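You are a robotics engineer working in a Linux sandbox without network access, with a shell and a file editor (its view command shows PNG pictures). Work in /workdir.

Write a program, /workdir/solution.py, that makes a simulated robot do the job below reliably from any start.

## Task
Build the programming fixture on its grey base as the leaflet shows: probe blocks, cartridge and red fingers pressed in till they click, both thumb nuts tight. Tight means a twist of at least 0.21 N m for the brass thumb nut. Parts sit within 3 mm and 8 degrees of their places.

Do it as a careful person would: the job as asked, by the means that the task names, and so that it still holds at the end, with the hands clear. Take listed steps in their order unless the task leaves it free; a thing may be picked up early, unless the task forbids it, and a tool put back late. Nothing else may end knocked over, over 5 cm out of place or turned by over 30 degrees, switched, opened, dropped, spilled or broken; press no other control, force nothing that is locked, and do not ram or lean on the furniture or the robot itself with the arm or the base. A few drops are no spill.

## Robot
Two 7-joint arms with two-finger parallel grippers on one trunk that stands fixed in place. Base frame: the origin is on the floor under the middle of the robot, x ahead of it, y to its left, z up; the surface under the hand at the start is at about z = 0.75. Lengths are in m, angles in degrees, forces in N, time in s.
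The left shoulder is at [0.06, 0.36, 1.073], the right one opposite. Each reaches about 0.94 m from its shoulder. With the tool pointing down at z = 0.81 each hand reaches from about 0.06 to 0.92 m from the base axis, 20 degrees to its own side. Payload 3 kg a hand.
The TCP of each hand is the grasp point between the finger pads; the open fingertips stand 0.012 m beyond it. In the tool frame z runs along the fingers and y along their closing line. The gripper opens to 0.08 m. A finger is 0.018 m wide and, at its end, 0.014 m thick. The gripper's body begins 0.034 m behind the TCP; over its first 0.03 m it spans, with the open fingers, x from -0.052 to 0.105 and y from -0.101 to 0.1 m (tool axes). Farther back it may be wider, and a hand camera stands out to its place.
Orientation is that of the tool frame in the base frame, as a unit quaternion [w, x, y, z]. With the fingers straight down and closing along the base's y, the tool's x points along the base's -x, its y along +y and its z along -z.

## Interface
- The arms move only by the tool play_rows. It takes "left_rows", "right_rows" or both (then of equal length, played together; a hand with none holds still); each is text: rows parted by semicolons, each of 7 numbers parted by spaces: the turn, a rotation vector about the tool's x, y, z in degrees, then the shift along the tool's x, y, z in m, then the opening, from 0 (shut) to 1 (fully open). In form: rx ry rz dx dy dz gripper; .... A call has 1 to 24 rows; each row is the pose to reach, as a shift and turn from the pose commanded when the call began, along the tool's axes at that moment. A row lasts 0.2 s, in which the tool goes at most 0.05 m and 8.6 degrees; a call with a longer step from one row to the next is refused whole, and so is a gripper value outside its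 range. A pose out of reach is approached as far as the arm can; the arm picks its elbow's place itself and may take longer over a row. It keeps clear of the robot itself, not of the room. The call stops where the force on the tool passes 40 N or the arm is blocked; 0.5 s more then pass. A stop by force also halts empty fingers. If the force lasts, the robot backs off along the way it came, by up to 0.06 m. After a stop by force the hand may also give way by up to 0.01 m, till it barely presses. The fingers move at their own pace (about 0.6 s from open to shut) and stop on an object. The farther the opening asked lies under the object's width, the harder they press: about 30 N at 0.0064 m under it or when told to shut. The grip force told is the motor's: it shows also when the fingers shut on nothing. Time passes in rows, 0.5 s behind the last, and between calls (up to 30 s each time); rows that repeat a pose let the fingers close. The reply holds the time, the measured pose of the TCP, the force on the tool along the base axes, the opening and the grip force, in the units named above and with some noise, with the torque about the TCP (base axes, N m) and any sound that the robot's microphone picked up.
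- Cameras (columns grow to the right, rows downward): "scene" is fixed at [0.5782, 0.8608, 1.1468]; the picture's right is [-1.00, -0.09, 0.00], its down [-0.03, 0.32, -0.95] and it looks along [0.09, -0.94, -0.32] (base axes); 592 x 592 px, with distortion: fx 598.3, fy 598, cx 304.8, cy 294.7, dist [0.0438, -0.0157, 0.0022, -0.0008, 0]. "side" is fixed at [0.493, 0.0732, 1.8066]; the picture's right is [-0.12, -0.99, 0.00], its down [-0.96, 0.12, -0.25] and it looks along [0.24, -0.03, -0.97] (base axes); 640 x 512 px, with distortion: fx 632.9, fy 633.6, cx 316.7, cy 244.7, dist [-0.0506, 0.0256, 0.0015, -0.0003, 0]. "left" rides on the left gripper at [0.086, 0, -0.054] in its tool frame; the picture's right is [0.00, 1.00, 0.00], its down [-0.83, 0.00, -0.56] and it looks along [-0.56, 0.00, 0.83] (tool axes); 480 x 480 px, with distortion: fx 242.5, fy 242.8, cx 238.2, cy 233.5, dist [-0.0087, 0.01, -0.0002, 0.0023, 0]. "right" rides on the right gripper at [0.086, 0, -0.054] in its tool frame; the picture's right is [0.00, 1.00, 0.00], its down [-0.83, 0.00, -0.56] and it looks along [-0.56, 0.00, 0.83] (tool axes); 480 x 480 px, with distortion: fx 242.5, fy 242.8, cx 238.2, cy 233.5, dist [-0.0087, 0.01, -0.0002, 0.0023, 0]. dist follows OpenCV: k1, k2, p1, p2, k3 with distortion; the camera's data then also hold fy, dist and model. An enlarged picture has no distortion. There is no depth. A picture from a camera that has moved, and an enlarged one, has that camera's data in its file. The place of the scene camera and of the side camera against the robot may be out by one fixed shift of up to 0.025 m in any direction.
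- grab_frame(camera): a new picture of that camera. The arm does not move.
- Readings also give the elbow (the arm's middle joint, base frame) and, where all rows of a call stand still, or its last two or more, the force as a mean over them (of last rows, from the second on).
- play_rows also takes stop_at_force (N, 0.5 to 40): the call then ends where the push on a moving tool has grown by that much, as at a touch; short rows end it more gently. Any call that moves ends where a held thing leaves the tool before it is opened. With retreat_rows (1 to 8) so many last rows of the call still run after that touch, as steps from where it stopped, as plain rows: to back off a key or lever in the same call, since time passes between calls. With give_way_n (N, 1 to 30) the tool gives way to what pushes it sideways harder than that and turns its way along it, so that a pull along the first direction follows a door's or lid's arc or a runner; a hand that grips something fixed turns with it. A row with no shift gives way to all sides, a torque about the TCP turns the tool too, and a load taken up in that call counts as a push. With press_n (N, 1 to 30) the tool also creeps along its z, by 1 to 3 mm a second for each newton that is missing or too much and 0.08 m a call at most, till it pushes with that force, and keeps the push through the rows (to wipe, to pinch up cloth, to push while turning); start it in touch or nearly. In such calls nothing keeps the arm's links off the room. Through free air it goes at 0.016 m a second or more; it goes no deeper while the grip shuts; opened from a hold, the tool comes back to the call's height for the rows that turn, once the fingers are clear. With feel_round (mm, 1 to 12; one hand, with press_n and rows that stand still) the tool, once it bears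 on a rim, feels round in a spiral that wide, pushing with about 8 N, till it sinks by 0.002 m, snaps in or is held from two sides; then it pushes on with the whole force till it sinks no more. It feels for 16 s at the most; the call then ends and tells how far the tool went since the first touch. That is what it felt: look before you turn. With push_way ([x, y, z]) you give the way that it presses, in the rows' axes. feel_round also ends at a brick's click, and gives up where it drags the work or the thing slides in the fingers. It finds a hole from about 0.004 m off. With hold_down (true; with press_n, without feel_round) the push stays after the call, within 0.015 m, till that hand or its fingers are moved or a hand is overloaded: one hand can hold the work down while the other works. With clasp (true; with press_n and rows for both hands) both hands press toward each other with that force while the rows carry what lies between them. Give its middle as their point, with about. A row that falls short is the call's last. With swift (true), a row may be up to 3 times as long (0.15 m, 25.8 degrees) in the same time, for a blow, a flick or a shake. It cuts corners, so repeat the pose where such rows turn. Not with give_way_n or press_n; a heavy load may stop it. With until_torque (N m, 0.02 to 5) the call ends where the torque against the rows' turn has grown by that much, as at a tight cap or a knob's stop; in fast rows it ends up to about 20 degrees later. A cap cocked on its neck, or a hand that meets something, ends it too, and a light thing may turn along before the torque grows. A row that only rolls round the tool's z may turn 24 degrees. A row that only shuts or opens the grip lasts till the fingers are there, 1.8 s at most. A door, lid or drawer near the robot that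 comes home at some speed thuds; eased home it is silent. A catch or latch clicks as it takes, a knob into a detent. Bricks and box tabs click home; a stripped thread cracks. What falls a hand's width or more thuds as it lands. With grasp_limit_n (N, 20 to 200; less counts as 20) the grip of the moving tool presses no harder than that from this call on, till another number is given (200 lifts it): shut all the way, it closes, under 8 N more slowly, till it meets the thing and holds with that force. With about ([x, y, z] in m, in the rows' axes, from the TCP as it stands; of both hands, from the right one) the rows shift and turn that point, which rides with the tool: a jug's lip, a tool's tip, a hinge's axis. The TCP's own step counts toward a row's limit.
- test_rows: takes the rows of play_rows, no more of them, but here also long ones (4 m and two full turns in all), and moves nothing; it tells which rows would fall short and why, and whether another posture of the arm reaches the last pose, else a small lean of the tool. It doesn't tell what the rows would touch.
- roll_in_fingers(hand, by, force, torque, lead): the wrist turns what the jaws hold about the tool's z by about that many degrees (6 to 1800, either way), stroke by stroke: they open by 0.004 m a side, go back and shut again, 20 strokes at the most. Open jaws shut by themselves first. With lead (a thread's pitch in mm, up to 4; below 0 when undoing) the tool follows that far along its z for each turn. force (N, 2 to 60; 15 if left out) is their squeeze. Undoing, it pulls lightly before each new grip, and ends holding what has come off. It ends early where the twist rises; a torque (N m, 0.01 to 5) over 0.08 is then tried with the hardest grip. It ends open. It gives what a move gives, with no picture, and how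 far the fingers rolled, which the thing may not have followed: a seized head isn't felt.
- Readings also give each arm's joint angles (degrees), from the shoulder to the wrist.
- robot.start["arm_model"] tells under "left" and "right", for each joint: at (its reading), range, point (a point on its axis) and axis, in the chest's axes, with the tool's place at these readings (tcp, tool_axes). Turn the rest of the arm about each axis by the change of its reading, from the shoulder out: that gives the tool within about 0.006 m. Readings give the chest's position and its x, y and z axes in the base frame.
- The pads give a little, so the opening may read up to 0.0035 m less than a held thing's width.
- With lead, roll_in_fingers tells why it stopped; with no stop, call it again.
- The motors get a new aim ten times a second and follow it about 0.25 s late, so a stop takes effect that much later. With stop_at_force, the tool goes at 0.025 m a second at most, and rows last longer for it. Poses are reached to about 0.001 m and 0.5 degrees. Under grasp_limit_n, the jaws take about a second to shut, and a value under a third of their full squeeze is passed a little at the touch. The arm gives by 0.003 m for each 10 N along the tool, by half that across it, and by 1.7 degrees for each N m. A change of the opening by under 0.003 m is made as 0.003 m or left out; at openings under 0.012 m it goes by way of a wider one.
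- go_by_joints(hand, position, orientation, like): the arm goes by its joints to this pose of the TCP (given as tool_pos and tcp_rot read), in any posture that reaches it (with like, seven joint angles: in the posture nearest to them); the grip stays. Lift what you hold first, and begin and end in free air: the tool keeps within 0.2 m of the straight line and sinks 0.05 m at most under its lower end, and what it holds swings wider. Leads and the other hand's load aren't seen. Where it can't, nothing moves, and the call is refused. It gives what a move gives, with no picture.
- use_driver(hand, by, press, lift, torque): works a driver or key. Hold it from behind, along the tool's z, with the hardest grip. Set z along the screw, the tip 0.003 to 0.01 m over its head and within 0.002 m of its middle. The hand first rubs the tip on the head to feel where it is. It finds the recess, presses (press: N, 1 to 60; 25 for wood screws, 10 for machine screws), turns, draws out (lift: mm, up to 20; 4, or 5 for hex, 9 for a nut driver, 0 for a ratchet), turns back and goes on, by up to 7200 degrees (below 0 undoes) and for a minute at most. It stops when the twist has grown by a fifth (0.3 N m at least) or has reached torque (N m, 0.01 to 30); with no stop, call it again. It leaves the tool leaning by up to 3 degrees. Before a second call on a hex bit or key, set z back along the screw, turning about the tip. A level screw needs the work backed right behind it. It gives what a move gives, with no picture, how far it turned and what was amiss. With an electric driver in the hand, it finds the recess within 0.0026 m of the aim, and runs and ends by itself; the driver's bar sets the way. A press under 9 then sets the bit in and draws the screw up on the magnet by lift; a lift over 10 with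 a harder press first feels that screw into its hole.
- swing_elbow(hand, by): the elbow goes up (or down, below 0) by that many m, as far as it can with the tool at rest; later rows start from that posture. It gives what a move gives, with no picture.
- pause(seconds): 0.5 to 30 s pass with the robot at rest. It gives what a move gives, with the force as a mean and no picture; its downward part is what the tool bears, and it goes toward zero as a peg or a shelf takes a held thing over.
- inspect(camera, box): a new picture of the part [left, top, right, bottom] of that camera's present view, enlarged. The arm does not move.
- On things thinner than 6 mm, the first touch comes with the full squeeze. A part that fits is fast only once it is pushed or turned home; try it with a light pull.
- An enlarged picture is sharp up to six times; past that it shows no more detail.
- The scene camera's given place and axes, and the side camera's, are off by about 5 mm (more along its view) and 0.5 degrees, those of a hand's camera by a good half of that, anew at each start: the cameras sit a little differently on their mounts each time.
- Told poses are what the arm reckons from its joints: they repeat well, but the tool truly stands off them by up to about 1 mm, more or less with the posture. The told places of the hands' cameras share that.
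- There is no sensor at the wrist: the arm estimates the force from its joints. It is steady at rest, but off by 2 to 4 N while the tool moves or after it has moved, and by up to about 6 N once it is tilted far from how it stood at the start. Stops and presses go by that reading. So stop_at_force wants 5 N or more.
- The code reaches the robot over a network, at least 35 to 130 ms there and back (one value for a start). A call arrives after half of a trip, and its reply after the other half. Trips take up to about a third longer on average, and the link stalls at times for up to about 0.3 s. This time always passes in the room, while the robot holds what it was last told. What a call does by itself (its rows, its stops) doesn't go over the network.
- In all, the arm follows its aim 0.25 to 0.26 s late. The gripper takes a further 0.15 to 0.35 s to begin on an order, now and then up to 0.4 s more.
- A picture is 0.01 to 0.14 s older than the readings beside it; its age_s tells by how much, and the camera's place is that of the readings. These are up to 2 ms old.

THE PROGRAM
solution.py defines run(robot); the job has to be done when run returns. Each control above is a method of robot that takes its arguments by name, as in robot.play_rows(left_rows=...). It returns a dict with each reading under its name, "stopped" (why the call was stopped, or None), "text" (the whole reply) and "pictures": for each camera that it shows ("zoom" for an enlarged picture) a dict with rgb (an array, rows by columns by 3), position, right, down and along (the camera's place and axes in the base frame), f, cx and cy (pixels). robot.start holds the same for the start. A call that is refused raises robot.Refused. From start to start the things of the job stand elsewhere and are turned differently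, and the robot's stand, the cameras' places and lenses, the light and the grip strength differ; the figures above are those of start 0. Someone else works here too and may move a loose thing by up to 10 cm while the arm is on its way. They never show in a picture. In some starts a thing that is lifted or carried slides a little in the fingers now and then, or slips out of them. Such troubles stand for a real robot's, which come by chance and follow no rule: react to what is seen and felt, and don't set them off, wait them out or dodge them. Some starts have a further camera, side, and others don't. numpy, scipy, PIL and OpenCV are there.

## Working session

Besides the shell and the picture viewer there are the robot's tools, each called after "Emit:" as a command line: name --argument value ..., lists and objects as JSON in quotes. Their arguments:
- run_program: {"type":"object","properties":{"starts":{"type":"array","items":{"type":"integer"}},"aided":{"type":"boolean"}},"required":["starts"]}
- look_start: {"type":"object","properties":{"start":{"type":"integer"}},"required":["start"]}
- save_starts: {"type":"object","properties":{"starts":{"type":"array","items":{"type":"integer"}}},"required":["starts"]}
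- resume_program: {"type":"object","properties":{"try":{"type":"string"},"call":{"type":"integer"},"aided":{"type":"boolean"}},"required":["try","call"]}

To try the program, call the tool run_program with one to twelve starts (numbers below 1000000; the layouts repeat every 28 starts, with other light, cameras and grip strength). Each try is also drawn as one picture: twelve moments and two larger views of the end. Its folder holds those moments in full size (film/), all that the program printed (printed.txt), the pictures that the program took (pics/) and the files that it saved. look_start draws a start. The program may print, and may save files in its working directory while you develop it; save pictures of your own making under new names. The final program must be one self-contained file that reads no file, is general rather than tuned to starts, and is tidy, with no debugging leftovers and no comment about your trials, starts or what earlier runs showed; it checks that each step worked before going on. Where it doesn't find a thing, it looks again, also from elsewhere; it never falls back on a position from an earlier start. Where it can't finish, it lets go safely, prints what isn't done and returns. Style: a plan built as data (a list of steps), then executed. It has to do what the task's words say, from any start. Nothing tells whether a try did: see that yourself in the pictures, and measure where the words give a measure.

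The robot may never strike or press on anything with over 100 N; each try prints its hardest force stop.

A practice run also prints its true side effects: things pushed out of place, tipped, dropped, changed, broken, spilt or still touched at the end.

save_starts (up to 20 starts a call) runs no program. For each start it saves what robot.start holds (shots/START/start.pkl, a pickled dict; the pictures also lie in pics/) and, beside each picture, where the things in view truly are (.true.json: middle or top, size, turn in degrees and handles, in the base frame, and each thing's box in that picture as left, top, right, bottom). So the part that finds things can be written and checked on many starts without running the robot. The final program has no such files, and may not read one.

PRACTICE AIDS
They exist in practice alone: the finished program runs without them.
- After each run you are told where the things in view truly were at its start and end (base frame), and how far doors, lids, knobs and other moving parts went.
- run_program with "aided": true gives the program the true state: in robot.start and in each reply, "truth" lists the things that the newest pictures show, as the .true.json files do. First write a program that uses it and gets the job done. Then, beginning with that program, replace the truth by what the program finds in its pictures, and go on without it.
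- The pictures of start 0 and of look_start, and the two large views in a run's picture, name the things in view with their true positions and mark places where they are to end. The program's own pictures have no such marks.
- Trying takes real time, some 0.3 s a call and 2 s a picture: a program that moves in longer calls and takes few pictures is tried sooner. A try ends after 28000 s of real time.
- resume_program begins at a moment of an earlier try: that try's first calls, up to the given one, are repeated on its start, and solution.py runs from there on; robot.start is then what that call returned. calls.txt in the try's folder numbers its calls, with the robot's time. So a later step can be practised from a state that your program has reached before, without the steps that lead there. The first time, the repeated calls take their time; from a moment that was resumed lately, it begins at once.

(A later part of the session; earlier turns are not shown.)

```bash
cd /workdir; wc -l src/*; ls dev runs
```

```text
  149 src/a_geometry.py
  110 src/b_parts.py
  158 src/c_view.py
  138 src/d_arm.py
  182 src/e_scene.py
   77 src/f_grips.py
  330 src/g_job.py
 1144 total
dev:
basepos.py
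build.py
cal.py
cal2.py
cal3.py
cal4.py
colours.py
core.py
debug.py
ed.py
fd.py
lg.sh
lib0.py
m.png
m2.png
m3.png
measure.py
measure2.py
montage.py
pics.py
rl.py
show.py
side_0.png
side_12.png
side_18.png
side_24.png
side_6.png
slips.py
x_cal.py
x_settle.py

runs:
003_start0
004_start0
005_start0
006_start0
007_start0
007_start1
007_start21
007_start6
008_start2
009_start0
010_start0
011_start0
012_start0
012_start1
012_start2
012_start3
012_start4
012_start5
013_start2
013_start4
013_start5
```

```bash
cd /workdir; cat src/a_geometry.py src/b_parts.py src/c_view.py
```

```text
"""Builds the programming fixture shown on the leaflet, with two arms and their hand cameras.

The gold contacts on the base locate it and calibrate both cameras. Each part is then found by
its colour, measured by fitting its outline, taken with a grip that is within reach and clear
of its neighbours, measured again in the fingers, put home and checked. Lengths are in m,
angles in degrees, and poses are 4 x 4 matrices in the robot's base frame.
"""
import functools
import itertools
from dataclasses import dataclass

import cv2
import numpy as np
from scipy import ndimage
from scipy.optimize import least_squares
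from scipy.spatial import ConvexHull
from scipy.spatial.transform import Rotation

MM = 0.001
UP = np.array([0.0, 0.0, 1.0])


class Trouble(Exception):
    """A step did not go as it should."""


# ---------------------------------------------------------------- geometry

def pose(position=(0, 0, 0), axes=None):
    result = np.eye(4)
    result[:3, 3] = position
    if axes is not None:
        result[:3, :3] = axes
    return result


def turn(x=0.0, y=0.0, z=0.0):
    return Rotation.from_rotvec([x, y, z], degrees=True).as_matrix()


def rotvec(axes):
    return Rotation.from_matrix(axes).as_rotvec(degrees=True)


def inverse(frame):
    return pose(-frame[:3, :3].T @ frame[:3, 3], frame[:3, :3].T)


def apply(frame, points):
    return np.asarray(points) @ frame[:3, :3].T + frame[:3, 3]


def raised(frame, height):
    return pose(height * UP) @ frame


def yaw_of(frame):
    return np.degrees(np.arctan2(-frame[0, 1], frame[1, 1]))


def tilt_of(frame):
    return np.degrees(np.arccos(np.clip(frame[2, 2], -1, 1)))


def wrap(angle, period=360.0):
    return (angle + period / 2) % period - period / 2


def norm(vectors):
    return np.linalg.norm(vectors, axis=-1)


def tool_axes(yaw, lean=0.0):
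    """Fingers down and the camera facing along yaw; a lean swings the fingertips that way too."""
    return turn(z=yaw) @ turn(y=180 - lean)


def subdivide(starts, ends, counts):
    """Points spread evenly over line segments, and the segment that each lies on."""
    index = np.repeat(np.arange(len(counts)), counts)
    share = (np.arange(len(index)) - (np.cumsum(counts) - counts)[index] + 0.5) / counts[index]
    return starts[index] + share[:, None] * (ends - starts)[index], index


class Solid:
    """A convex body, given by its corners in mm."""

    def __init__(self, corners):
        self.corners = np.array(corners, float) * MM
        self.planes = np.unique(ConvexHull(self.corners).equations.round(6), axis=0)

    def distance(self, points):
        return (points @ self.planes[:, :3].T + self.planes[:, 3]).max(axis=-1)

    def hides(self, eye, points, grow):
        """Which points the body, grown by a margin, covers for an eye."""
        height = self.planes[:, :3] @ eye + self.planes[:, 3] - grow
        rate = (points - eye) @ self.planes[:, :3].T + 1e-12
        crossing = -height / rate
        enters = np.where(rate < 0, crossing, 0).max(axis=1).clip(min=0)
        leaves = np.where(rate > 0, crossing, 1).min(axis=1).clip(max=1)
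        return enters < leaves

    def surface(self, spacing):
        """A cloud of points on the body's surface."""
        low, high = self.corners.min(axis=0), self.corners.max(axis=0)
        ticks = [np.linspace(a, b, int((b - a) / spacing) + 2) for a, b in zip(low, high)]
        grid = np.stack(np.meshgrid(*ticks), axis=-1).reshape(-1, 3)
        heights = grid @ self.planes[:, :3].T + self.planes[:, 3]
        depth = heights.max(axis=1)
        points = grid - depth[:, None] * self.planes[heights.argmax(axis=1), :3]
        return points[(abs(depth) < spacing / 2) & (self.distance(points) < 0.3 * MM)]


def ring(radius, z, x=0.0, y=0.0):
    angles = np.linspace(0, 2 * np.pi, 36, endpoint=False)
    return np.c_[x + radius * np.cos(angles), y + radius * np.sin(angles), np.full(36, z)]


def oblong(length, width, z, x=0.0, y=0.0):
    return np.array([(x + a * length / 2, y + b * width / 2, z)
                     for a, b in ((-1, -1), (1, -1), (1, 1), (-1, 1))])


def box(xs, ys, zs, rounding=0.0):
    corners = np.array(list(itertools.product(xs, ys, zs)), float)
    inward = np.sign(corners.mean(axis=0) - corners) * rounding
    ways = [np.array(way) / norm(way) for way in itertools.product((0, 1), repeat=3) if any(way)]
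    return Solid(np.unique(np.vstack([corners + inward * (1 - way) for way in ways]), axis=0))


def lathe(*profile, x=0.0, y=0.0):
    return Solid(np.vstack([ring(radius, z, x, y) for radius, z in profile]))


class Shape:
    """Convex solids, and the closed outlines (in mm) that show on their flat faces."""

    def __init__(self, solids, outlines=()):
        self.solids = solids
        self.outlines = [np.array(outline, float) * MM for outline in outlines]
        self.corners = np.vstack([solid.corners for solid in solids])
        low, high = self.corners.min(axis=0), self.corners.max(axis=0)
        self.middle, self.size = (low + high) / 2, high - low
        self.facings = [np.sign(outline[0] - self.middle) * (np.ptp(outline, axis=0) == 0) for outline in self.outlines]
        self.cloud = np.vstack([solid.surface(np.clip(np.ptp(solid.corners[:, 0]) / 8, 3 * MM, 7 * MM))
                                for solid in solids])


# ---------------------------------------------------------------- the parts and the plan

@dataclass(eq=False)
class Kind:
    """A kind of thing. Its frame lies under its middle, with x along its length. Sizes in mm."""
    name: str
    shape: Shape
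    colour: tuple = None     # ranges of hue, saturation and brightness against the table's
    count: int = 1
    period: float = 0        # the turn after which it looks the same; 0 for round things
    widths: tuple = ()       # between the fingers: across it and, if that is possible, along it
    offsets: tuple = (0,)    # where along it the fingers may take it
    fingertips: float = 0    # how high on it the fingertips stay
    shank: float = 0         # how much of it hangs in a hole


def sleeve_shape(height):
    return Shape([lathe((9, 0), (9, height))], [ring(9, height), ring(4.5, height)])


POSTS = (-82, 82)
STATIONS = (-32, 32)
PIN_HOLES = ((-23, 20), (41, 20), (-41, -20), (23, -20))
RACK_HOLES = (-100, -60, -20, 20, 60, 100)
STRIPS = ((-32, 0, 3.154), (32, 0, 3.154), (0, 48, 3.839))
CONTACTS = MM * np.array([(x + (k - 3.5) * pitch, y, 30.2) for x, y, pitch in STRIPS for k in range(8)])
BLUE = ((200, 235), (0.4, 1), (0.35, 2))

BASE = Kind("grey base", Shape(
    [box((-105, 105), (-70, 70), (0, 30), 2)]
    + [lathe((4, 30), (4, 97), (3, 98.3), x=x) for x in POSTS],
    [ring(3, 98.3, x) for x in POSTS]), ((-60, 300), (0, 0.3), (0.05, 0.7)), period=180)
POST_TIPS = Shape([lathe((3.9, 70), (3.9, 97), (3, 98.3), x=x) for x in POSTS], [ring(3, 98.3, x) for x in POSTS])
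TRAY = Kind("blue tray", Shape(
    [box((-110, 110), (-142, 142), (0, 4))] + [box((x - 4, x + 4), (-135, 50), (4, 16)) for x in (-60, 60)]),
    BLUE, period=360)
RACK = Kind("blue rack", Shape(
    [box((-122, 122), (-22, 22), (3, 30)), box((-122, 122), (-35, 35), (0, 3))], [oblong(244, 44, 30)]),
    BLUE, period=180)
BLOCK = Kind("probe block", Shape([box((-18, 18), (-11, 11), (0, 16), 1.4)]),
             ((15, 33), (0.4, 1), (0.25, 1.4)), 2, 180, (22, 36), fingertips=7)
CARTRIDGE = Kind("cartridge", Shape(
    [box((-22, 22), (-8, 8), (0, 30), 1.4)], [oblong(35.4, 15.1, y, y=15)[:, [0, 2, 1]] for y in (-8.1, 8.1)]),
    ((100, 155), (0.25, 1), (0.2, 2)), 1, 180, (16, 44), fingertips=17)
WHITE_SLEEVE = Kind("white sleeve", sleeve_shape(14), None, 2, 0, (18,), fingertips=3.5)
BLACK_SLEEVE = Kind("black sleeve", sleeve_shape(24), ((-60, 300), (0, 1), (0, 0.33)), 2, 0, (18,), fingertips=11)
PLATE = Kind("nest plate", Shape(
    [box((-96, 96), (-28, 28), (0, 6), 0.15)],
    [oblong(191.7, 55.8, 6)] + [ring(4.75, 6, x) for x in POSTS] + [oblong(38.2, 24.2, 6, x) for x in STATIONS]
    + [ring(2.76, 6, x, y) for x, y in PIN_HOLES]),
    ((25, 75), (0.1, 0.35), (0.85, 2)), 1, 180, (56,), (-42, -38, 0, 38, 42), fingertips=-5)
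BAR = Kind("pressure bar", Shape(
    [box((-96, 96), (-15, 15), (0, 8))],
    [oblong(192, 30, 8)] + [ring(4.7, 8, x) for x in POSTS] + [ring(4.27, 8, x) for x in STATIONS]),
    ((18, 38), (0.5, 1), (0.5, 2)), 1, 180, (30,), (-30, -15, 0, 15, 30), fingertips=-4)
PIN = Kind("locating pin", Shape(
    [lathe((4.5, 8), (4.5, 16.3), (3, 20)), lathe((1.7, 0), (2.5, 1), (2.5, 8))], [ring(3, 20)]),
    None, 4, 0, (9,), fingertips=9.3, shank=8)
NUT = Kind("thumb nut", Shape(
    [lathe((13.5, 5), (13.5, 15)), lathe((7, 0), (7, 5))], [ring(13.5, 15), ring(4.3, 15)]),
    ((35, 58), (0.3, 1), (0.25, 2)), 2, 0, (28,), fingertips=3.5)
FINGER = Kind("red finger", Shape(
    [lathe((7.1, 25), (8, 25.9), (8, 36.1), (7.1, 37)), lathe((1.5, 0), (4, 6), (4, 25))]),
    ((-20, 12), (0.45, 1), (0.25, 2)), 2, 0, (16,), fingertips=26.5, shank=25)
KINDS = (BASE, TRAY, RACK, PLATE, BAR, BLOCK, CARTRIDGE, NUT, FINGER, BLACK_SLEEVE, WHITE_SLEEVE, PIN)


@dataclass(eq=False)
class Step:
    """One part to fit. Sizes in mm."""
    kind: Kind
    onto: Kind
    place: tuple     # in the frame of what it goes onto
    rims: tuple      # the heights over its place at which it passes an edge that may catch it
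    finish: str      # press, slide (down a post), seat or screw

    @property
    def end(self):
        """The height to which the part is lowered. A sleeve is let go before the post meets the palm."""
        return {"press": 0.7, "seat": 0, "screw": 7, "slide": self.rims[0] - self.kind.fingertips - 37}[self.finish]


PLAN = (
    [Step(BLOCK, BASE, (x, 0, 30), (6,), "press") for x in STATIONS]
    + [Step(CARTRIDGE, BASE, (0, 48, 30), (6,), "press")]
    + [Step(WHITE_SLEEVE, BASE, (x, 0, 30), (68.3, 51), "slide") for x in POSTS]
    + [Step(PLATE, BASE, (0, 0, 44), (54.3, 37, 2), "seat")]
    + [Step(PIN, PLATE, (x, y, -2), (8,), "seat") for x, y in PIN_HOLES]
    + [Step(BLACK_SLEEVE, BASE, (x, 0, 50), (48.3, 31), "slide") for x in POSTS]
    + [Step(BAR, BASE, (0, 0, 74), (24.3, 7), "seat")]
    + [Step(NUT, BASE, (x, 0, 82), (16.3,), "screw") for x in POSTS]
    + [Step(FINGER, BAR, (x, 0, -17), (25,), "press") for x in STATIONS]
)


@dataclass(eq=False)
class Thing:
    kind: Kind
    frame: np.ndarray
    step: Step = None    # the step that fitted it

    @property
    def middle(self):
        return apply(self.frame, self.kind.shape.middle)

    def covers(self, point):
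        """Whether a point lies over or under the thing's main body."""
        return (abs(apply(inverse(self.frame), point)) < self.kind.shape.solids[0].corners.max(axis=0))[:2].all()


# ---------------------------------------------------------------- pictures

class View:
    """A hand camera's picture, with the camera's pose and the bodies that may hide things in it."""

    def __init__(self, picture, camera, blockers=()):
        self.rgb = np.asarray(picture["rgb"], np.float32)
        self.camera, self.blockers = camera, list(blockers)
        self.focal = np.array([picture["f"], picture.get("fy", picture["f"])])
        self.centre = np.array([picture["cx"], picture["cy"]])
        self.distortion = np.array(picture.get("dist", np.zeros(5)), float)
        self.size = np.array(self.rgb.shape[1::-1])
        self.tones = cv2.GaussianBlur(np.sqrt(self.rgb + 12) * 16, (0, 0), 1.0)

    def project(self, points):
        local = apply(inverse(self.camera), points)
        x, y = np.moveaxis(local[..., :2] / local[..., 2:].clip(min=0.005), -1, 0).clip(-3, 3)
        k1, k2, p1, p2, k3 = self.distortion
        r2 = x * x + y * y
        gain = 1 + r2 * (k1 + r2 * (k2 + r2 * k3))
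        return self.centre + self.focal * np.stack([x * gain + 2 * p1 * x * y + p2 * (r2 + 2 * x * x),
                                                    y * gain + 2 * p2 * x * y + p1 * (r2 + 2 * y * y)], -1)

    def rays(self, pixels):
        flat = cv2.undistortPoints(((np.reshape(pixels, (-1, 1, 2)) - self.centre) / self.focal),
                                   np.eye(3), self.distortion)[:, 0]
        return np.c_[flat, np.ones(len(flat))] @ self.camera[:3, :3].T

    def on_plane(self, pixels, point, normal=UP):
        rays, eye = self.rays(pixels), self.camera[:3, 3]
        return eye + rays * ((point - eye) @ normal / (rays @ normal))[:, None]

    def scale(self, point):
        """Pixels for each metre at a point."""
        return self.focal[0] / max(apply(inverse(self.camera), point)[2], 0.02)

    def shows(self, points):
        pixels = self.project(points)
        shown = ((pixels > 4) & (pixels < self.size - 5)).all(axis=1)
        for frame, solids, grow in self.blockers:
            back = inverse(frame)
            eye, local = apply(back, self.camera[:3, 3]), apply(back, points)
            for solid in solids:
                shown &= ~solid.hides(eye, local, grow)
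        return shown

    def edges(self, shape, frame):
        """Points (in the shape's frame) on its visible edges, and their normals in the picture."""
        eye = apply(inverse(frame), self.camera[:3, 3])
        loops = [(outline, None) for outline, facing in zip(shape.outlines, shape.facings)
                 if (eye - outline[0]) @ facing > 0.1 * norm(eye - outline[0])]
        for solid in shape.solids:
            pixels = self.project(apply(frame, solid.corners)).astype(np.float32)
            loops.append((solid.corners[cv2.convexHull(pixels, returnPoints=False)[:, 0]], solid))
        found = []
        for loop, owner in loops:
            pixels = self.project(apply(frame, loop))
            steps = np.roll(pixels, -1, axis=0) - pixels
            counts = np.diff(np.round(np.cumsum(np.r_[0, norm(steps)]) / 4)).astype(int)
            points, index = subdivide(loop, np.roll(loop, -1, axis=0), counts)
            normals = steps[index, ::-1] * [1, -1] / norm(steps[index])[:, None]
            seen = np.ones(len(points), bool)
            for solid in shape.solids:
                if solid is not owner:
                    seen &= ~solid.hides(eye, points, -0.05 * MM)
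            found.append(np.c_[points, normals][seen])
        found = np.vstack(found)
        found = found[self.shows(apply(frame, found[:, :3]))]
        return found[:, :3], found[:, 3:]

    def nearest_edges(self, pixels, normals, reach):
        """How far along each normal the picture has an edge; NaN where it has none."""
        offsets = np.arange(-reach - 2, reach + 3)
        line = pixels[:, None] + offsets[None, :, None] * normals[:, None]
        sideways = (normals[:, ::-1] * [1, -1])[:, None]
        profile = sum(sample(self.tones, line + shift * sideways) for shift in (-1.5, 0, 1.5)) / 3
        slope = norm(profile[:, 2:] - profile[:, :-2]) / 2
        before, here, after = slope[:, :-2], slope[:, 1:-1], slope[:, 2:]
        peaks = (here >= before) & (here > after) & (here > 1.6)
        merit = peaks * np.sqrt(here.clip(max=25)) * np.exp(-(offsets[2:-2] / reach) ** 2)
        best = np.arange(len(pixels)), merit.argmax(axis=1)
        bend = (2 * here - before - after)[best].clip(min=1e-6)
        return np.where(peaks.any(axis=1), best[1] - reach + (after - before)[best] / (2 * bend), np.nan)

    def grain(self, blur):
        """The direction of the edges at half size, as the cosine and sine of twice their angle."""
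        small = cv2.pyrDown(self.tones)
        gx, gy = cv2.Sobel(small, -1, 1, 0) / 8, cv2.Sobel(small, -1, 0, 1) / 8
        xx, yy, xy = (gx * gx).sum(-1), (gy * gy).sum(-1), (gx * gy).sum(-1)
        return cv2.GaussianBlur(np.dstack([xx - yy, 2 * xy]) / (xx + yy + 25)[..., None], (0, 0), blur)


def sample(image, pixels):
    pixels = np.asarray(pixels, np.float32)
    return cv2.remap(image, pixels[..., 0], pixels[..., 1], cv2.INTER_LINEAR, borderMode=cv2.BORDER_REPLICATE)


def match(view, shape, guesses, radius, normal=UP):
    """The guess that matches the picture best once it is slid, within a radius, over a plane."""
    reach = int(np.clip(radius * view.scale(apply(guesses[0], shape.middle)) / 2, 2, 110))
    grain = np.pad(view.grain(0.8), ((reach, reach), (reach, reach), (0, 0)))
    best, best_score = guesses[0], -1.0
    for guess in guesses:
        points, normals = view.edges(shape, guess)
        if len(points) < 12:
            continue
        every = len(points) // 150 + 1
        cells = np.round(view.project(apply(guess, points[::every])) / 2).astype(int)
        scores = np.zeros((2 * reach + 1, 2 * reach + 1), np.float32)
        for (u, v), (a, b) in zip(cells, normals[::every].astype(np.float32)):
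            window = grain[v:v + 2 * reach + 1, u:u + 2 * reach + 1]
            scores += window[..., 0] * (a * a - b * b) + window[..., 1] * (2 * a * b)
        if scores.max() / len(cells) > best_score:
            best_score = scores.max() / len(cells)
            shift = 2 * (np.array(np.unravel_index(scores.argmax(), scores.shape))[::-1] - reach)
            anchor = apply(guess, points.mean(axis=0))
            best = pose(view.on_plane(view.project(anchor) + shift, anchor, normal)[0] - anchor) @ guess
    return best


def fit(views, shape, guess, freedom, prior=None, pivot=None, reaches=(9, 6, 4, 3, 3)):
    """Fits a shape's edges to pictures. Returns its pose and the share of its edges that agree.

    The freedom tells how far (three turns in degrees, three shifts in mm) the pose may be from
    the prior one, about and along the axes of the pivot.
    """
    prior = guess if prior is None else prior
    pivot = pose(apply(prior, shape.middle)) if pivot is None else pivot
    rest = inverse(pivot) @ prior

    def posed(change):
        return pivot @ pose(change[3:] * MM, turn(*change[:3])) @ rest

    start = inverse(pivot) @ guess @ inverse(rest)
    change, share = np.r_[rotvec(start[:3, :3]), start[:3, 3] / MM], 0.0
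    stiffness = np.diag(1 / np.square(freedom))
    tolerance = np.clip(0.2 * MM * views[-1].scale(pivot[:3, 3]), 1.5, 2.2)
    for reach in reaches:
        frames = [posed(change + 0.01 * axis) for axis in np.eye(7, 6, -1)]
        slopes, gaps = [np.zeros((0, 6))], [np.zeros(0)]
        for view in views:
            points, normals = view.edges(shape, frames[0])
            if len(points):
                pixels = view.project(np.array([apply(frame, points) for frame in frames]))
                slopes.append(((pixels[1:] - pixels[0]) * normals).sum(axis=2).T / 0.01)
                gaps.append(view.nearest_edges(pixels[0], normals, reach))
        slopes, gaps = np.vstack(slopes), np.concatenate(gaps)
        seen = np.isfinite(gaps)
        if seen.sum() < 12:
            return posed(change), 0.0
        slopes, gaps, step = slopes[seen], gaps[seen], np.zeros(6)
        for _ in range(6):
            weighted = slopes.T / (1 + ((gaps - slopes @ step) / (reach / 4)) ** 2) ** 2 / 4
            step = np.linalg.solve(weighted @ slopes + stiffness, weighted @ gaps - stiffness @ change)
        change, share = change + step, (abs(gaps - slopes @ step) < tolerance).sum() / len(seen)
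    return posed(change), share
```

```bash
cd /workdir; cat src/d_arm.py src/e_scene.py src/f_grips.py
```

```text
# ---------------------------------------------------------------- an arm

FULL_OPENING = 0.08
HAND = [
    Solid([(a * x, b * y, z) for x, y, z in ((19, 93, -34), (22, 101, -42), (30, 102, -100))
           for a in (-1, 1) for b in (-1, 1)]),
    box((-52, -26), (-18, 18), (-85, -43)),
    Solid([(x, y, z) for x, z in ((75, -60), (96, -45), (112, -68), (91, -83)) for y in (-15, 15)]),
    Solid([(x, y, z) for x, z in ((28, -86), (80, -64), (86, -76), (33, -98)) for y in (-8, 8)]),
    box((-48, 48), (-48, 48), (-210, -100)),
]
HAND_CORNERS = np.vstack([solid.corners for solid in HAND])


@functools.cache
def fingers_at(opening):
    solids = []
    for side in (-1, 1):
        inner = side * opening / MM / 2
        solids.append(box((-9, 9), (inner, inner + side * 14), (-6, 12)))
        solids.append(Solid([(a * x, inner + side * y, z) for a in (-1, 1) for x, y, z in (
            (9, 8, -6), (9, 15, -6), (11, 27, -24), (11, 27, -34), (11, 12, -34))]))
    return solids


def camera_axes(picture):
    return Rotation.from_matrix(np.c_[picture["right"], picture["down"], picture["along"]]).as_matrix()


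class Arm:
    def __init__(self, robot, side):
        self.robot, self.side = robot, side
        self.outward = 1 if side == "left" else -1
        start = robot.start
        chest = pose(start["chest position"], np.transpose(start["chest axes"]))
        self.shoulder = apply(chest, (0.06, 0.36 * self.outward, 0))
        self.mount = pose((0.0862, 0, -0.054), turn(y=-34.23) @ turn(z=90))
        self.correction = np.eye(4)    # from the camera's told pose to its true one
        self.base = None               # where this arm's own readings put the grey base
        self.load = self.held = None   # the thing in the fingers, and its pose in the tool frame
        self.clicked = False
        self.read(start)
        self.grip = min(self.opening / FULL_OPENING, 1.0)

    def read(self, reply):
        w, *vector = reply[f"{self.side}_tcp_rot"]
        self.tool = pose(reply[f"{self.side}_tool_pos"], Rotation.from_quat([*vector, w]).as_matrix())
        self.joints = np.array(reply[f"{self.side}_joint angles"])
        self.opening = reply[f"{self.side}_opening"]
        self.force = np.array(reply[f"{self.side}_force"])
        self.clicked |= "snap" in reply["text"] or "click" in reply["text"]
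        return reply

    def wait(self):
        self.read(self.robot.pause(seconds=0.5))

    def bearing(self, position):
        return np.degrees(np.arctan2(*(position - self.shoulder)[1::-1]))

    def split(self, tool):
        """A tool pose's swing from upright, and its yaw within the wrist's range."""
        axis = np.cross(-UP, tool[:3, 2])
        swing = axis * np.degrees(np.arctan2(norm(axis), -tool[2, 2])) / max(norm(axis), 1e-9)
        centre = self.bearing(tool[:3, 3]) - 40 * self.outward
        return swing, centre + wrap(yaw_of(turn(*swing).T @ tool[:3, :3]) - centre)

    def slack(self, tool):
        """How much farther the arm could stretch at a pose; below 0 where it cannot take it."""
        along = tool[:3, 2]
        span = tool[:3, 3] - 0.207 * along - self.shoulder
        across = span - (span @ along) * along
        twist = np.degrees(np.arctan2(-across @ tool[:3, 1], -across @ tool[:3, 0]))
        if abs(wrap(twist + 40 * self.outward)) > 145:
            return -1.0
        return 0.7194 - np.hypot(norm(across) - 0.088, span @ along)

    def play(self, rows, **options):
        text = ";".join(" ".join(f"{value:.5f}" for value in (*rotvec(row[:3, :3]), *row[:3, 3], self.grip))
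                        for row in rows)
        return self.read(self.robot.play_rows(**{f"{self.side}_rows": text}, **options))

    def glide(self, goal, stride=0.035, **options):
        """Goes straight to a pose. Returns why it stopped early, if it did."""
        origin = self.tool
        (swing0, yaw0), (swing1, yaw1) = self.split(origin), self.split(goal)
        start, end = np.r_[origin[:3, 3], swing0, yaw0], np.r_[goal[:3, 3], swing1, yaw1]
        count = int(max(norm(end[:3] - start[:3]) / stride, (abs(yaw1 - yaw0) + norm(swing1 - swing0)) / 8)) + 1
        path = [pose(way[:3], turn(*way[3:6]) @ tool_axes(way[6])) for way in np.linspace(start, end, count + 1)]
        for first in range(1, count + 1, 20):
            back = inverse(path[first - 1])
            stopped = self.play([back @ frame for frame in path[first:first + 20]], **options)["stopped"]
            if stopped:
                return stopped
        return None

    def move(self, goal, stride=0.035, **options):
        stopped = self.glide(goal, stride, **options)
        if stopped:
            raise Trouble(f"the {self.side} arm stopped: {stopped}")

    def settle(self, goal, points=((0, 0, 0),), tolerance=0.3 * MM):
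        """Nudges the tool, against the joints' friction, till points that ride with it are in place."""
        for attempt in range(10):
            errors = apply(goal, points) - apply(self.tool, points)
            twist = rotvec(goal[:3, :3] @ self.tool[:3, :3].T)
            if norm(errors * [1, 1, 0.5]).max() < tolerance * (1 + attempt / 8) and norm(twist) < 0.6:
                return
            gain = 0.9 if norm(errors).max() > 1.5 * MM else 0.55
            if len(points) == 1 and norm(twist) < 0.45:
                twist = np.zeros(3)
            about = pose(apply(self.tool, points).mean(axis=0))
            nudge = pose(gain * errors.mean(axis=0), turn(*gain * twist))
            self.move(about @ nudge @ inverse(about) @ self.tool)

    def set_opening(self, opening, **options):
        self.grip = min(opening / FULL_OPENING, 1.0)
        return self.play([np.eye(4)] * 3, **options)

    def view(self, picture):
        self.tool[:3, :3] = camera_axes(picture) @ self.mount[:3, :3].T
        blockers = [(self.tool.copy(), fingers_at(self.opening) + HAND[:1], 0.4 * MM)]
        return View(picture, self.tool @ self.mount @ self.correction, blockers)

    def look(self):
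        return self.view(self.robot.grab_frame(camera=self.side)["pictures"][self.side])

    def look_at(self, points, margin):
        """An enlarged view of the points, with a margin round them."""
        lens = View(self.robot.start["pictures"][self.side], self.tool @ self.mount @ self.correction)
        pixels = lens.project(np.reshape(points, (-1, 3))).clip(0, lens.size)
        low, high = pixels.min(axis=0), pixels.max(axis=0)
        half = (high - low).max() / 2 + margin * lens.scale(np.reshape(points, (-1, 3)).mean(axis=0))
        half = int(np.clip(half, 40, lens.size.min() / 2 - 4))
        u, v = ((low + high) / 2).clip(half, lens.size - half).astype(int).tolist()
        reply = self.robot.inspect(camera=self.side, box=[u - half, v - half, u + half, v + half])
        return self.view(reply["pictures"]["zoom"])


# ---------------------------------------------------------------- what stands where

WORK_AREA = np.array([(0.46, -0.62), (0.98, 0.62)])
ON_PLANE = (0.01, 0.01, 10, 10, 10, 0.01)
NEAR_PLANE = (0.05, 0.05, 10, 5, 5, 0.6)


def in_work_area(points):
    return ((points[..., :2] > WORK_AREA[0]) & (points[..., :2] < WORK_AREA[1])).all(axis=-1)


def colour_mask(rgb, white, colour):
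    hsv = cv2.cvtColor((rgb / white).astype(np.float32), cv2.COLOR_RGB2HSV)
    hsv[..., 0] = wrap(hsv[..., 0] - 120) + 120
    low, high = np.transpose(colour)
    return ((hsv >= low) & (hsv <= high)).all(axis=-1)


def silhouette(view, thing):
    mask = np.zeros(view.rgb.shape[:2], np.uint8)
    for solid in thing.kind.shape.solids:
        pixels = view.project(apply(thing.frame, solid.corners)).round().astype(np.int32)
        cv2.fillConvexPoly(mask, cv2.convexHull(pixels), 1)
    return mask > 0


def contact_pixels(view, height):
    """The 24 gold contacts in the order of CONTACTS, or None unless all of them show."""
    gold = ndimage.gaussian_filter(view.rgb[..., 0] - view.rgb[..., 2], 0.6)
    gold -= np.median(gold)
    labels, count = ndimage.label(gold > np.maximum(35, 0.55 * ndimage.maximum_filter(gold, 9)))
    areas = np.bincount(labels.ravel())
    kept = [label for label in range(1, count + 1) if 8 < areas[label] < 500]
    if len(kept) < 24:
        return None
    pixels = np.array(ndimage.center_of_mass(gold.clip(min=0), ndimage.maximum_filter(labels, 3), kept))[:, ::-1]
    points = view.on_plane(pixels, height * UP)
    linked = np.linalg.matrix_power(norm(points[:, None] - points) < 5.5 * MM, 16)
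    strips = [np.flatnonzero(row) for row in np.unique(linked, axis=0) if row.sum() == 8]
    if len(strips) != 3:
        return None
    strips.sort(key=lambda strip: norm(np.ptp(points[strip], axis=0)))
    along = points @ np.cross(points[strips[2]].mean(axis=0) - points[np.ravel(strips)].mean(axis=0), UP)
    order = [group[np.argsort(along[group])] for group in (np.ravel(strips[:2]), strips[2])]
    return pixels[np.concatenate(order)]


def solve_camera(sightings, table):
    """A camera's mounting error and the base's pose, from views of the contacts."""
    view, pixels = sightings[0]
    seen = view.on_plane(pixels, (table + CONTACTS[0, 2]) * UP)
    heading = np.degrees(np.arctan2(*(seen[15] - seen[0])[1::-1]))

    def unpack(values):
        return pose(values[:3] * MM, turn(*values[3:6])), pose(values[6:9] * MM, turn(z=values[9]))

    def misses(values):
        correction, base = unpack(values)
        result = [values[:6] / (3, 3, 3, 0.3, 0.3, 0.3)]
        for view, pixels in sightings:
            local = apply(inverse(view.camera @ correction) @ base, CONTACTS)
            result.append((view.centre + view.focal * local[:, :2] / local[:, 2:] - pixels).ravel() / 2)
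        return np.concatenate(result)

    solution = least_squares(misses, np.r_[np.zeros(6), seen[:16, :2].mean(axis=0) / MM, table / MM, heading])
    return *unpack(solution.x), 2 * solution.fun[6:].std()


class Scene:
    """The things found so far."""

    def __init__(self):
        self.table = 0.75
        self.things = []

    def all(self, kind):
        return [thing for thing in self.things if thing.kind is kind]

    def missing(self, kinds=KINDS):
        return [kind for kind in kinds if len(self.all(kind)) < kind.count]

    def forget(self, thing):
        self.things = [other for other in self.things if other is not thing]

    def cloud(self, without=None):
        return np.vstack([np.zeros((0, 3))] + [apply(thing.frame, thing.kind.shape.cloud)
                                               for thing in self.things if thing is not without])

    def look_at(self, arm, thing, margin, points=None):
        """An enlarged view of a thing that knows what else is in the way."""
        view = arm.look_at(apply(thing.frame, thing.kind.shape.corners) if points is None else points, margin)
        if arm.load:
            arm.load.frame = arm.tool @ arm.held
        view.blockers += [(other.frame, other.kind.shape.solids, (0.5 if other is arm.load else -0.7) * MM)
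                          for other in self.things if other is not thing
                          and norm(other.middle - thing.middle) < 0.06 + other.kind.shape.size.max() / 2
                          + thing.kind.shape.size.max() / 2]
        return view

    def floor_under(self, kind, point):
        """The height at which a thing of this kind would stand at a point."""
        if kind.widths:
            for thing in self.all(RACK) + self.all(BASE) + self.all(TRAY):
                top = thing.kind.shape.solids[0].corners.max(axis=0)
                if thing.covers(point):
                    on_rails = thing.kind is TRAY and kind in (PLATE, BAR)
                    return self.table + (TRAY.shape.size[2] if on_rails else top[2])
        return self.table

    def white(self, view):
        """The table's colour in a wide view."""
        pixels = np.mgrid[0:view.size[0]:8, 0:int(0.6 * view.size[1]):8].reshape(2, -1).T
        pixels = pixels[in_work_area(view.on_plane(pixels.astype(float), self.table * UP))]
        colours = view.rgb[pixels[:, 1], pixels[:, 0]]
        return np.median(colours[colours.min(axis=1) >= np.median(colours.min(axis=1))], axis=0)

    def spots(self, view, white, kind):
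        """Places in a wide view where a thing of this kind may be, the likeliest first."""
        if kind.colour:
            mask = colour_mask(view.rgb, white, kind.colour)
            if not kind.widths:
                mask = ndimage.binary_fill_holes(ndimage.binary_opening(mask, iterations=kind is BASE and 3 or 1))
        else:
            blue = colour_mask(view.rgb, white, BLUE)
            mask = ndimage.binary_closing(blue, iterations=10) & ~blue
        for thing in self.things:
            if thing.kind.widths or not kind.widths:
                mask &= ~ndimage.binary_dilation(silhouette(view, thing), iterations=2)
        groups = ndimage.binary_closing(mask, iterations=25) | mask if kind is TRAY else mask
        labels, count = ndimage.label(groups)
        found = []
        for label in np.flatnonzero(np.bincount(labels.ravel())[1:] >= 8) + 1:
            pixels = np.argwhere(labels == label)[:, ::-1].astype(float)
            lift = kind.shape.solids[0].corners[:, 2].mean() - kind.shank * MM
            point = view.on_plane(pixels.mean(axis=0), (self.table + 0.03 + lift) * UP)[0]
            point = view.on_plane(pixels, (self.floor_under(kind, point) + lift) * UP)
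            point = np.r_[cv2.minAreaRect(point[:, :2].astype(np.float32))[0], point[0, 2]]
            corners = point + kind.shape.solids[0].corners - kind.shape.solids[0].corners.mean(axis=0)
            ratio = len(pixels) / cv2.contourArea(cv2.convexHull(view.project(corners).astype(np.float32)))
            if 0.25 < ratio < 2.2 and in_work_area(point) and view.shows(point[None])[0]:
                found.append((abs(np.log(ratio)), point - (lift + kind.shank * MM) * UP))
        places = [point for _, point in sorted(found, key=lambda entry: entry[0])][:kind.count + 3]
        if kind is PIN:
            holes = [apply(rack.frame, MM * np.array((x, 0, 30 - kind.shank)))
                     for rack in self.all(RACK) for x in RACK_HOLES]
            places = [hole for hole in holes if view.shows(hole[None])[0]]
        return places

    def taken(self, kind, point):
        return kind.widths and any(thing.kind.widths and thing.kind.shape.size.max() < 0.1
                                   and norm((thing.middle - point)[:2]) < 0.012 for thing in self.things)

    def survey(self, arm, kinds=KINDS):
        """Looks for the things that are still missing, from where the arm is."""
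        wide = arm.look()
        white = self.white(wide)
        for kind in self.missing(kinds):
            for point in self.spots(wide, white, kind):
                if not self.missing([kind]) or self.taken(kind, point):
                    continue
                thing = Thing(kind, pose(point, turn(z=-90)))
                size = kind.shape.size.max()
                view = self.look_at(arm, thing, 0.01 + size / 8)
                yaws = np.arange(0, max(kind.period, 1), 2 if size > 0.1 else 6) - 90 - kind.period / 2
                guess = match(view, kind.shape, [pose(point, turn(z=yaw)) for yaw in yaws], 0.008 + size / 10)
                thing.frame, share = fit([view], kind.shape, guess, ON_PLANE, reaches=(9, 6, 4, 3))
                if share > 0.5:
                    self.things.append(thing)

    def measure(self, arm, thing, radius, earlier=()):
        """Measures a thing anew from close by. Returns the views used, or None if it isn't there."""
        view = self.look_at(arm, thing, radius + 2 * MM)
        shape = thing.kind.shape
        frame, share = fit([view], shape, match(view, shape, [thing.frame], radius), ON_PLANE)
        if share < 0.4:
            return None
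        if earlier and norm(frame[:3, 3] - thing.frame[:3, 3]) < 3 * MM:
            frame, share = fit([*earlier, view], shape, frame, NEAR_PLANE, reaches=(14, 9, 6, 4, 3))
        thing.frame = frame
        return [*earlier, view]


# ---------------------------------------------------------------- choosing grips

SPARE = 7 * MM    # how much wider than a part the fingers open


@dataclass
class Transfer:
    """One arm's way to take a thing and set it down elsewhere."""
    cost: float
    arm: Arm
    grasp: np.ndarray    # the tool's pose in the thing's frame
    width: float
    goal: np.ndarray     # the thing's pose at the end


def clearance(tool, opening, cloud, table):
    """The least distance from the hand to the points, the table and the leaflet behind the work."""
    fingertips = apply(tool, fingers_at(opening)[0].corners)[:, 2].min()
    local = apply(inverse(tool), cloud)
    beside = local[(cloud[:, 2] > fingertips - 0.8 * MM) & (norm(local) < 0.07)]
    corners = apply(tool, HAND_CORNERS)
    above = local[cloud[:, 2] > corners[:, 2].min() - 0.012]
    behind = max(tool[0, 3] + 0.04, 0.85) - (corners[:, 0] - 0.6 * (corners[:, 2] - table)).max()
    gaps = [solid.distance(beside) + 2 * MM for solid in fingers_at(opening)]
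    gaps += [solid.distance(above) for solid in HAND]
    return np.concatenate([*gaps, [behind, corners[:, 2].min() - table]]).min()


def reachable(arm, tool, cloud, table):
    return arm.slack(tool) > 2 * MM and clearance(tool, arm.opening + SPARE, cloud, table) > 1.5 * MM


def pose_cost(arm, tool, width, cloud, table):
    """How awkward a tool pose is; infinite where it is out of reach or hits something."""
    slack = arm.slack(tool)
    if slack < 6 * MM:
        return np.inf
    gap = clearance(tool, width + SPARE, cloud, table)
    if gap < 3 * MM:
        return np.inf
    twist = arm.split(tool)[1] - arm.bearing(tool[:3, 3])
    return (max(25 - slack / MM, 0) / 9) ** 2 + (max(10 - gap / MM, 0) / 3) ** 2 + (twist / 90) ** 2


def grasp_pose(kind, yaw, lean, offset):
    """The tool's pose in an upright part's frame, with the pads' lower halves on its axis."""
    axes = tool_axes(yaw, lean)
    position = offset * MM * np.array([1.0, 0, 0]) - 7 * MM * axes[:, 2]
    position[2] = MM * (kind.fingertips - 12 * axes[2, 2] + 8 * abs(axes[2, 0]))
    return pose(position, axes)


def best_transfer(arm, kind, start, goal, cloud, table, upright=False, height=0.0):
    """The least awkward transfer between two poses, let go at a height over the second."""
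    clouds = [cloud[norm(cloud[:, :2] - frame[:2, 3]) < 0.14 + max(kind.offsets) * MM] for frame in (start, goal)]
    best = Transfer(np.inf, arm, None, 0.0, goal)
    if kind.period:
        sides = [([yaw + 90 * index], width * MM) for index, width in enumerate(kind.widths) for yaw in (0, 180)]
    else:
        sides = [(range(0, 360, 10), kind.widths[0] * MM)]
    for lean in [0] if upright else sorted(range(-32, 33, 4), key=abs):
        for (yaws, width), offset in itertools.product(sides, kind.offsets):
            cost = (lean / 16) ** 2 + (offset / 40) ** 2
            if cost > best.cost:
                continue
            grasps = [grasp_pose(kind, yaw, lean, offset) for yaw in yaws]
            taking = [pose_cost(arm, start @ grasp, width, clouds[0], table) for grasp in grasps]
            if cost + min(taking) > best.cost:
                continue
            setting = [pose_cost(arm, raised(goal @ grasp, height), width, clouds[1], table) for grasp in grasps]
            cost += min(taking) + min(setting)
            if cost < best.cost:
                grasp = grasps[np.argmin(taking)]
                best = Transfer(cost, arm, grasp, width, goal @ grasps[np.argmin(setting)] @ inverse(grasp))
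    return best
```

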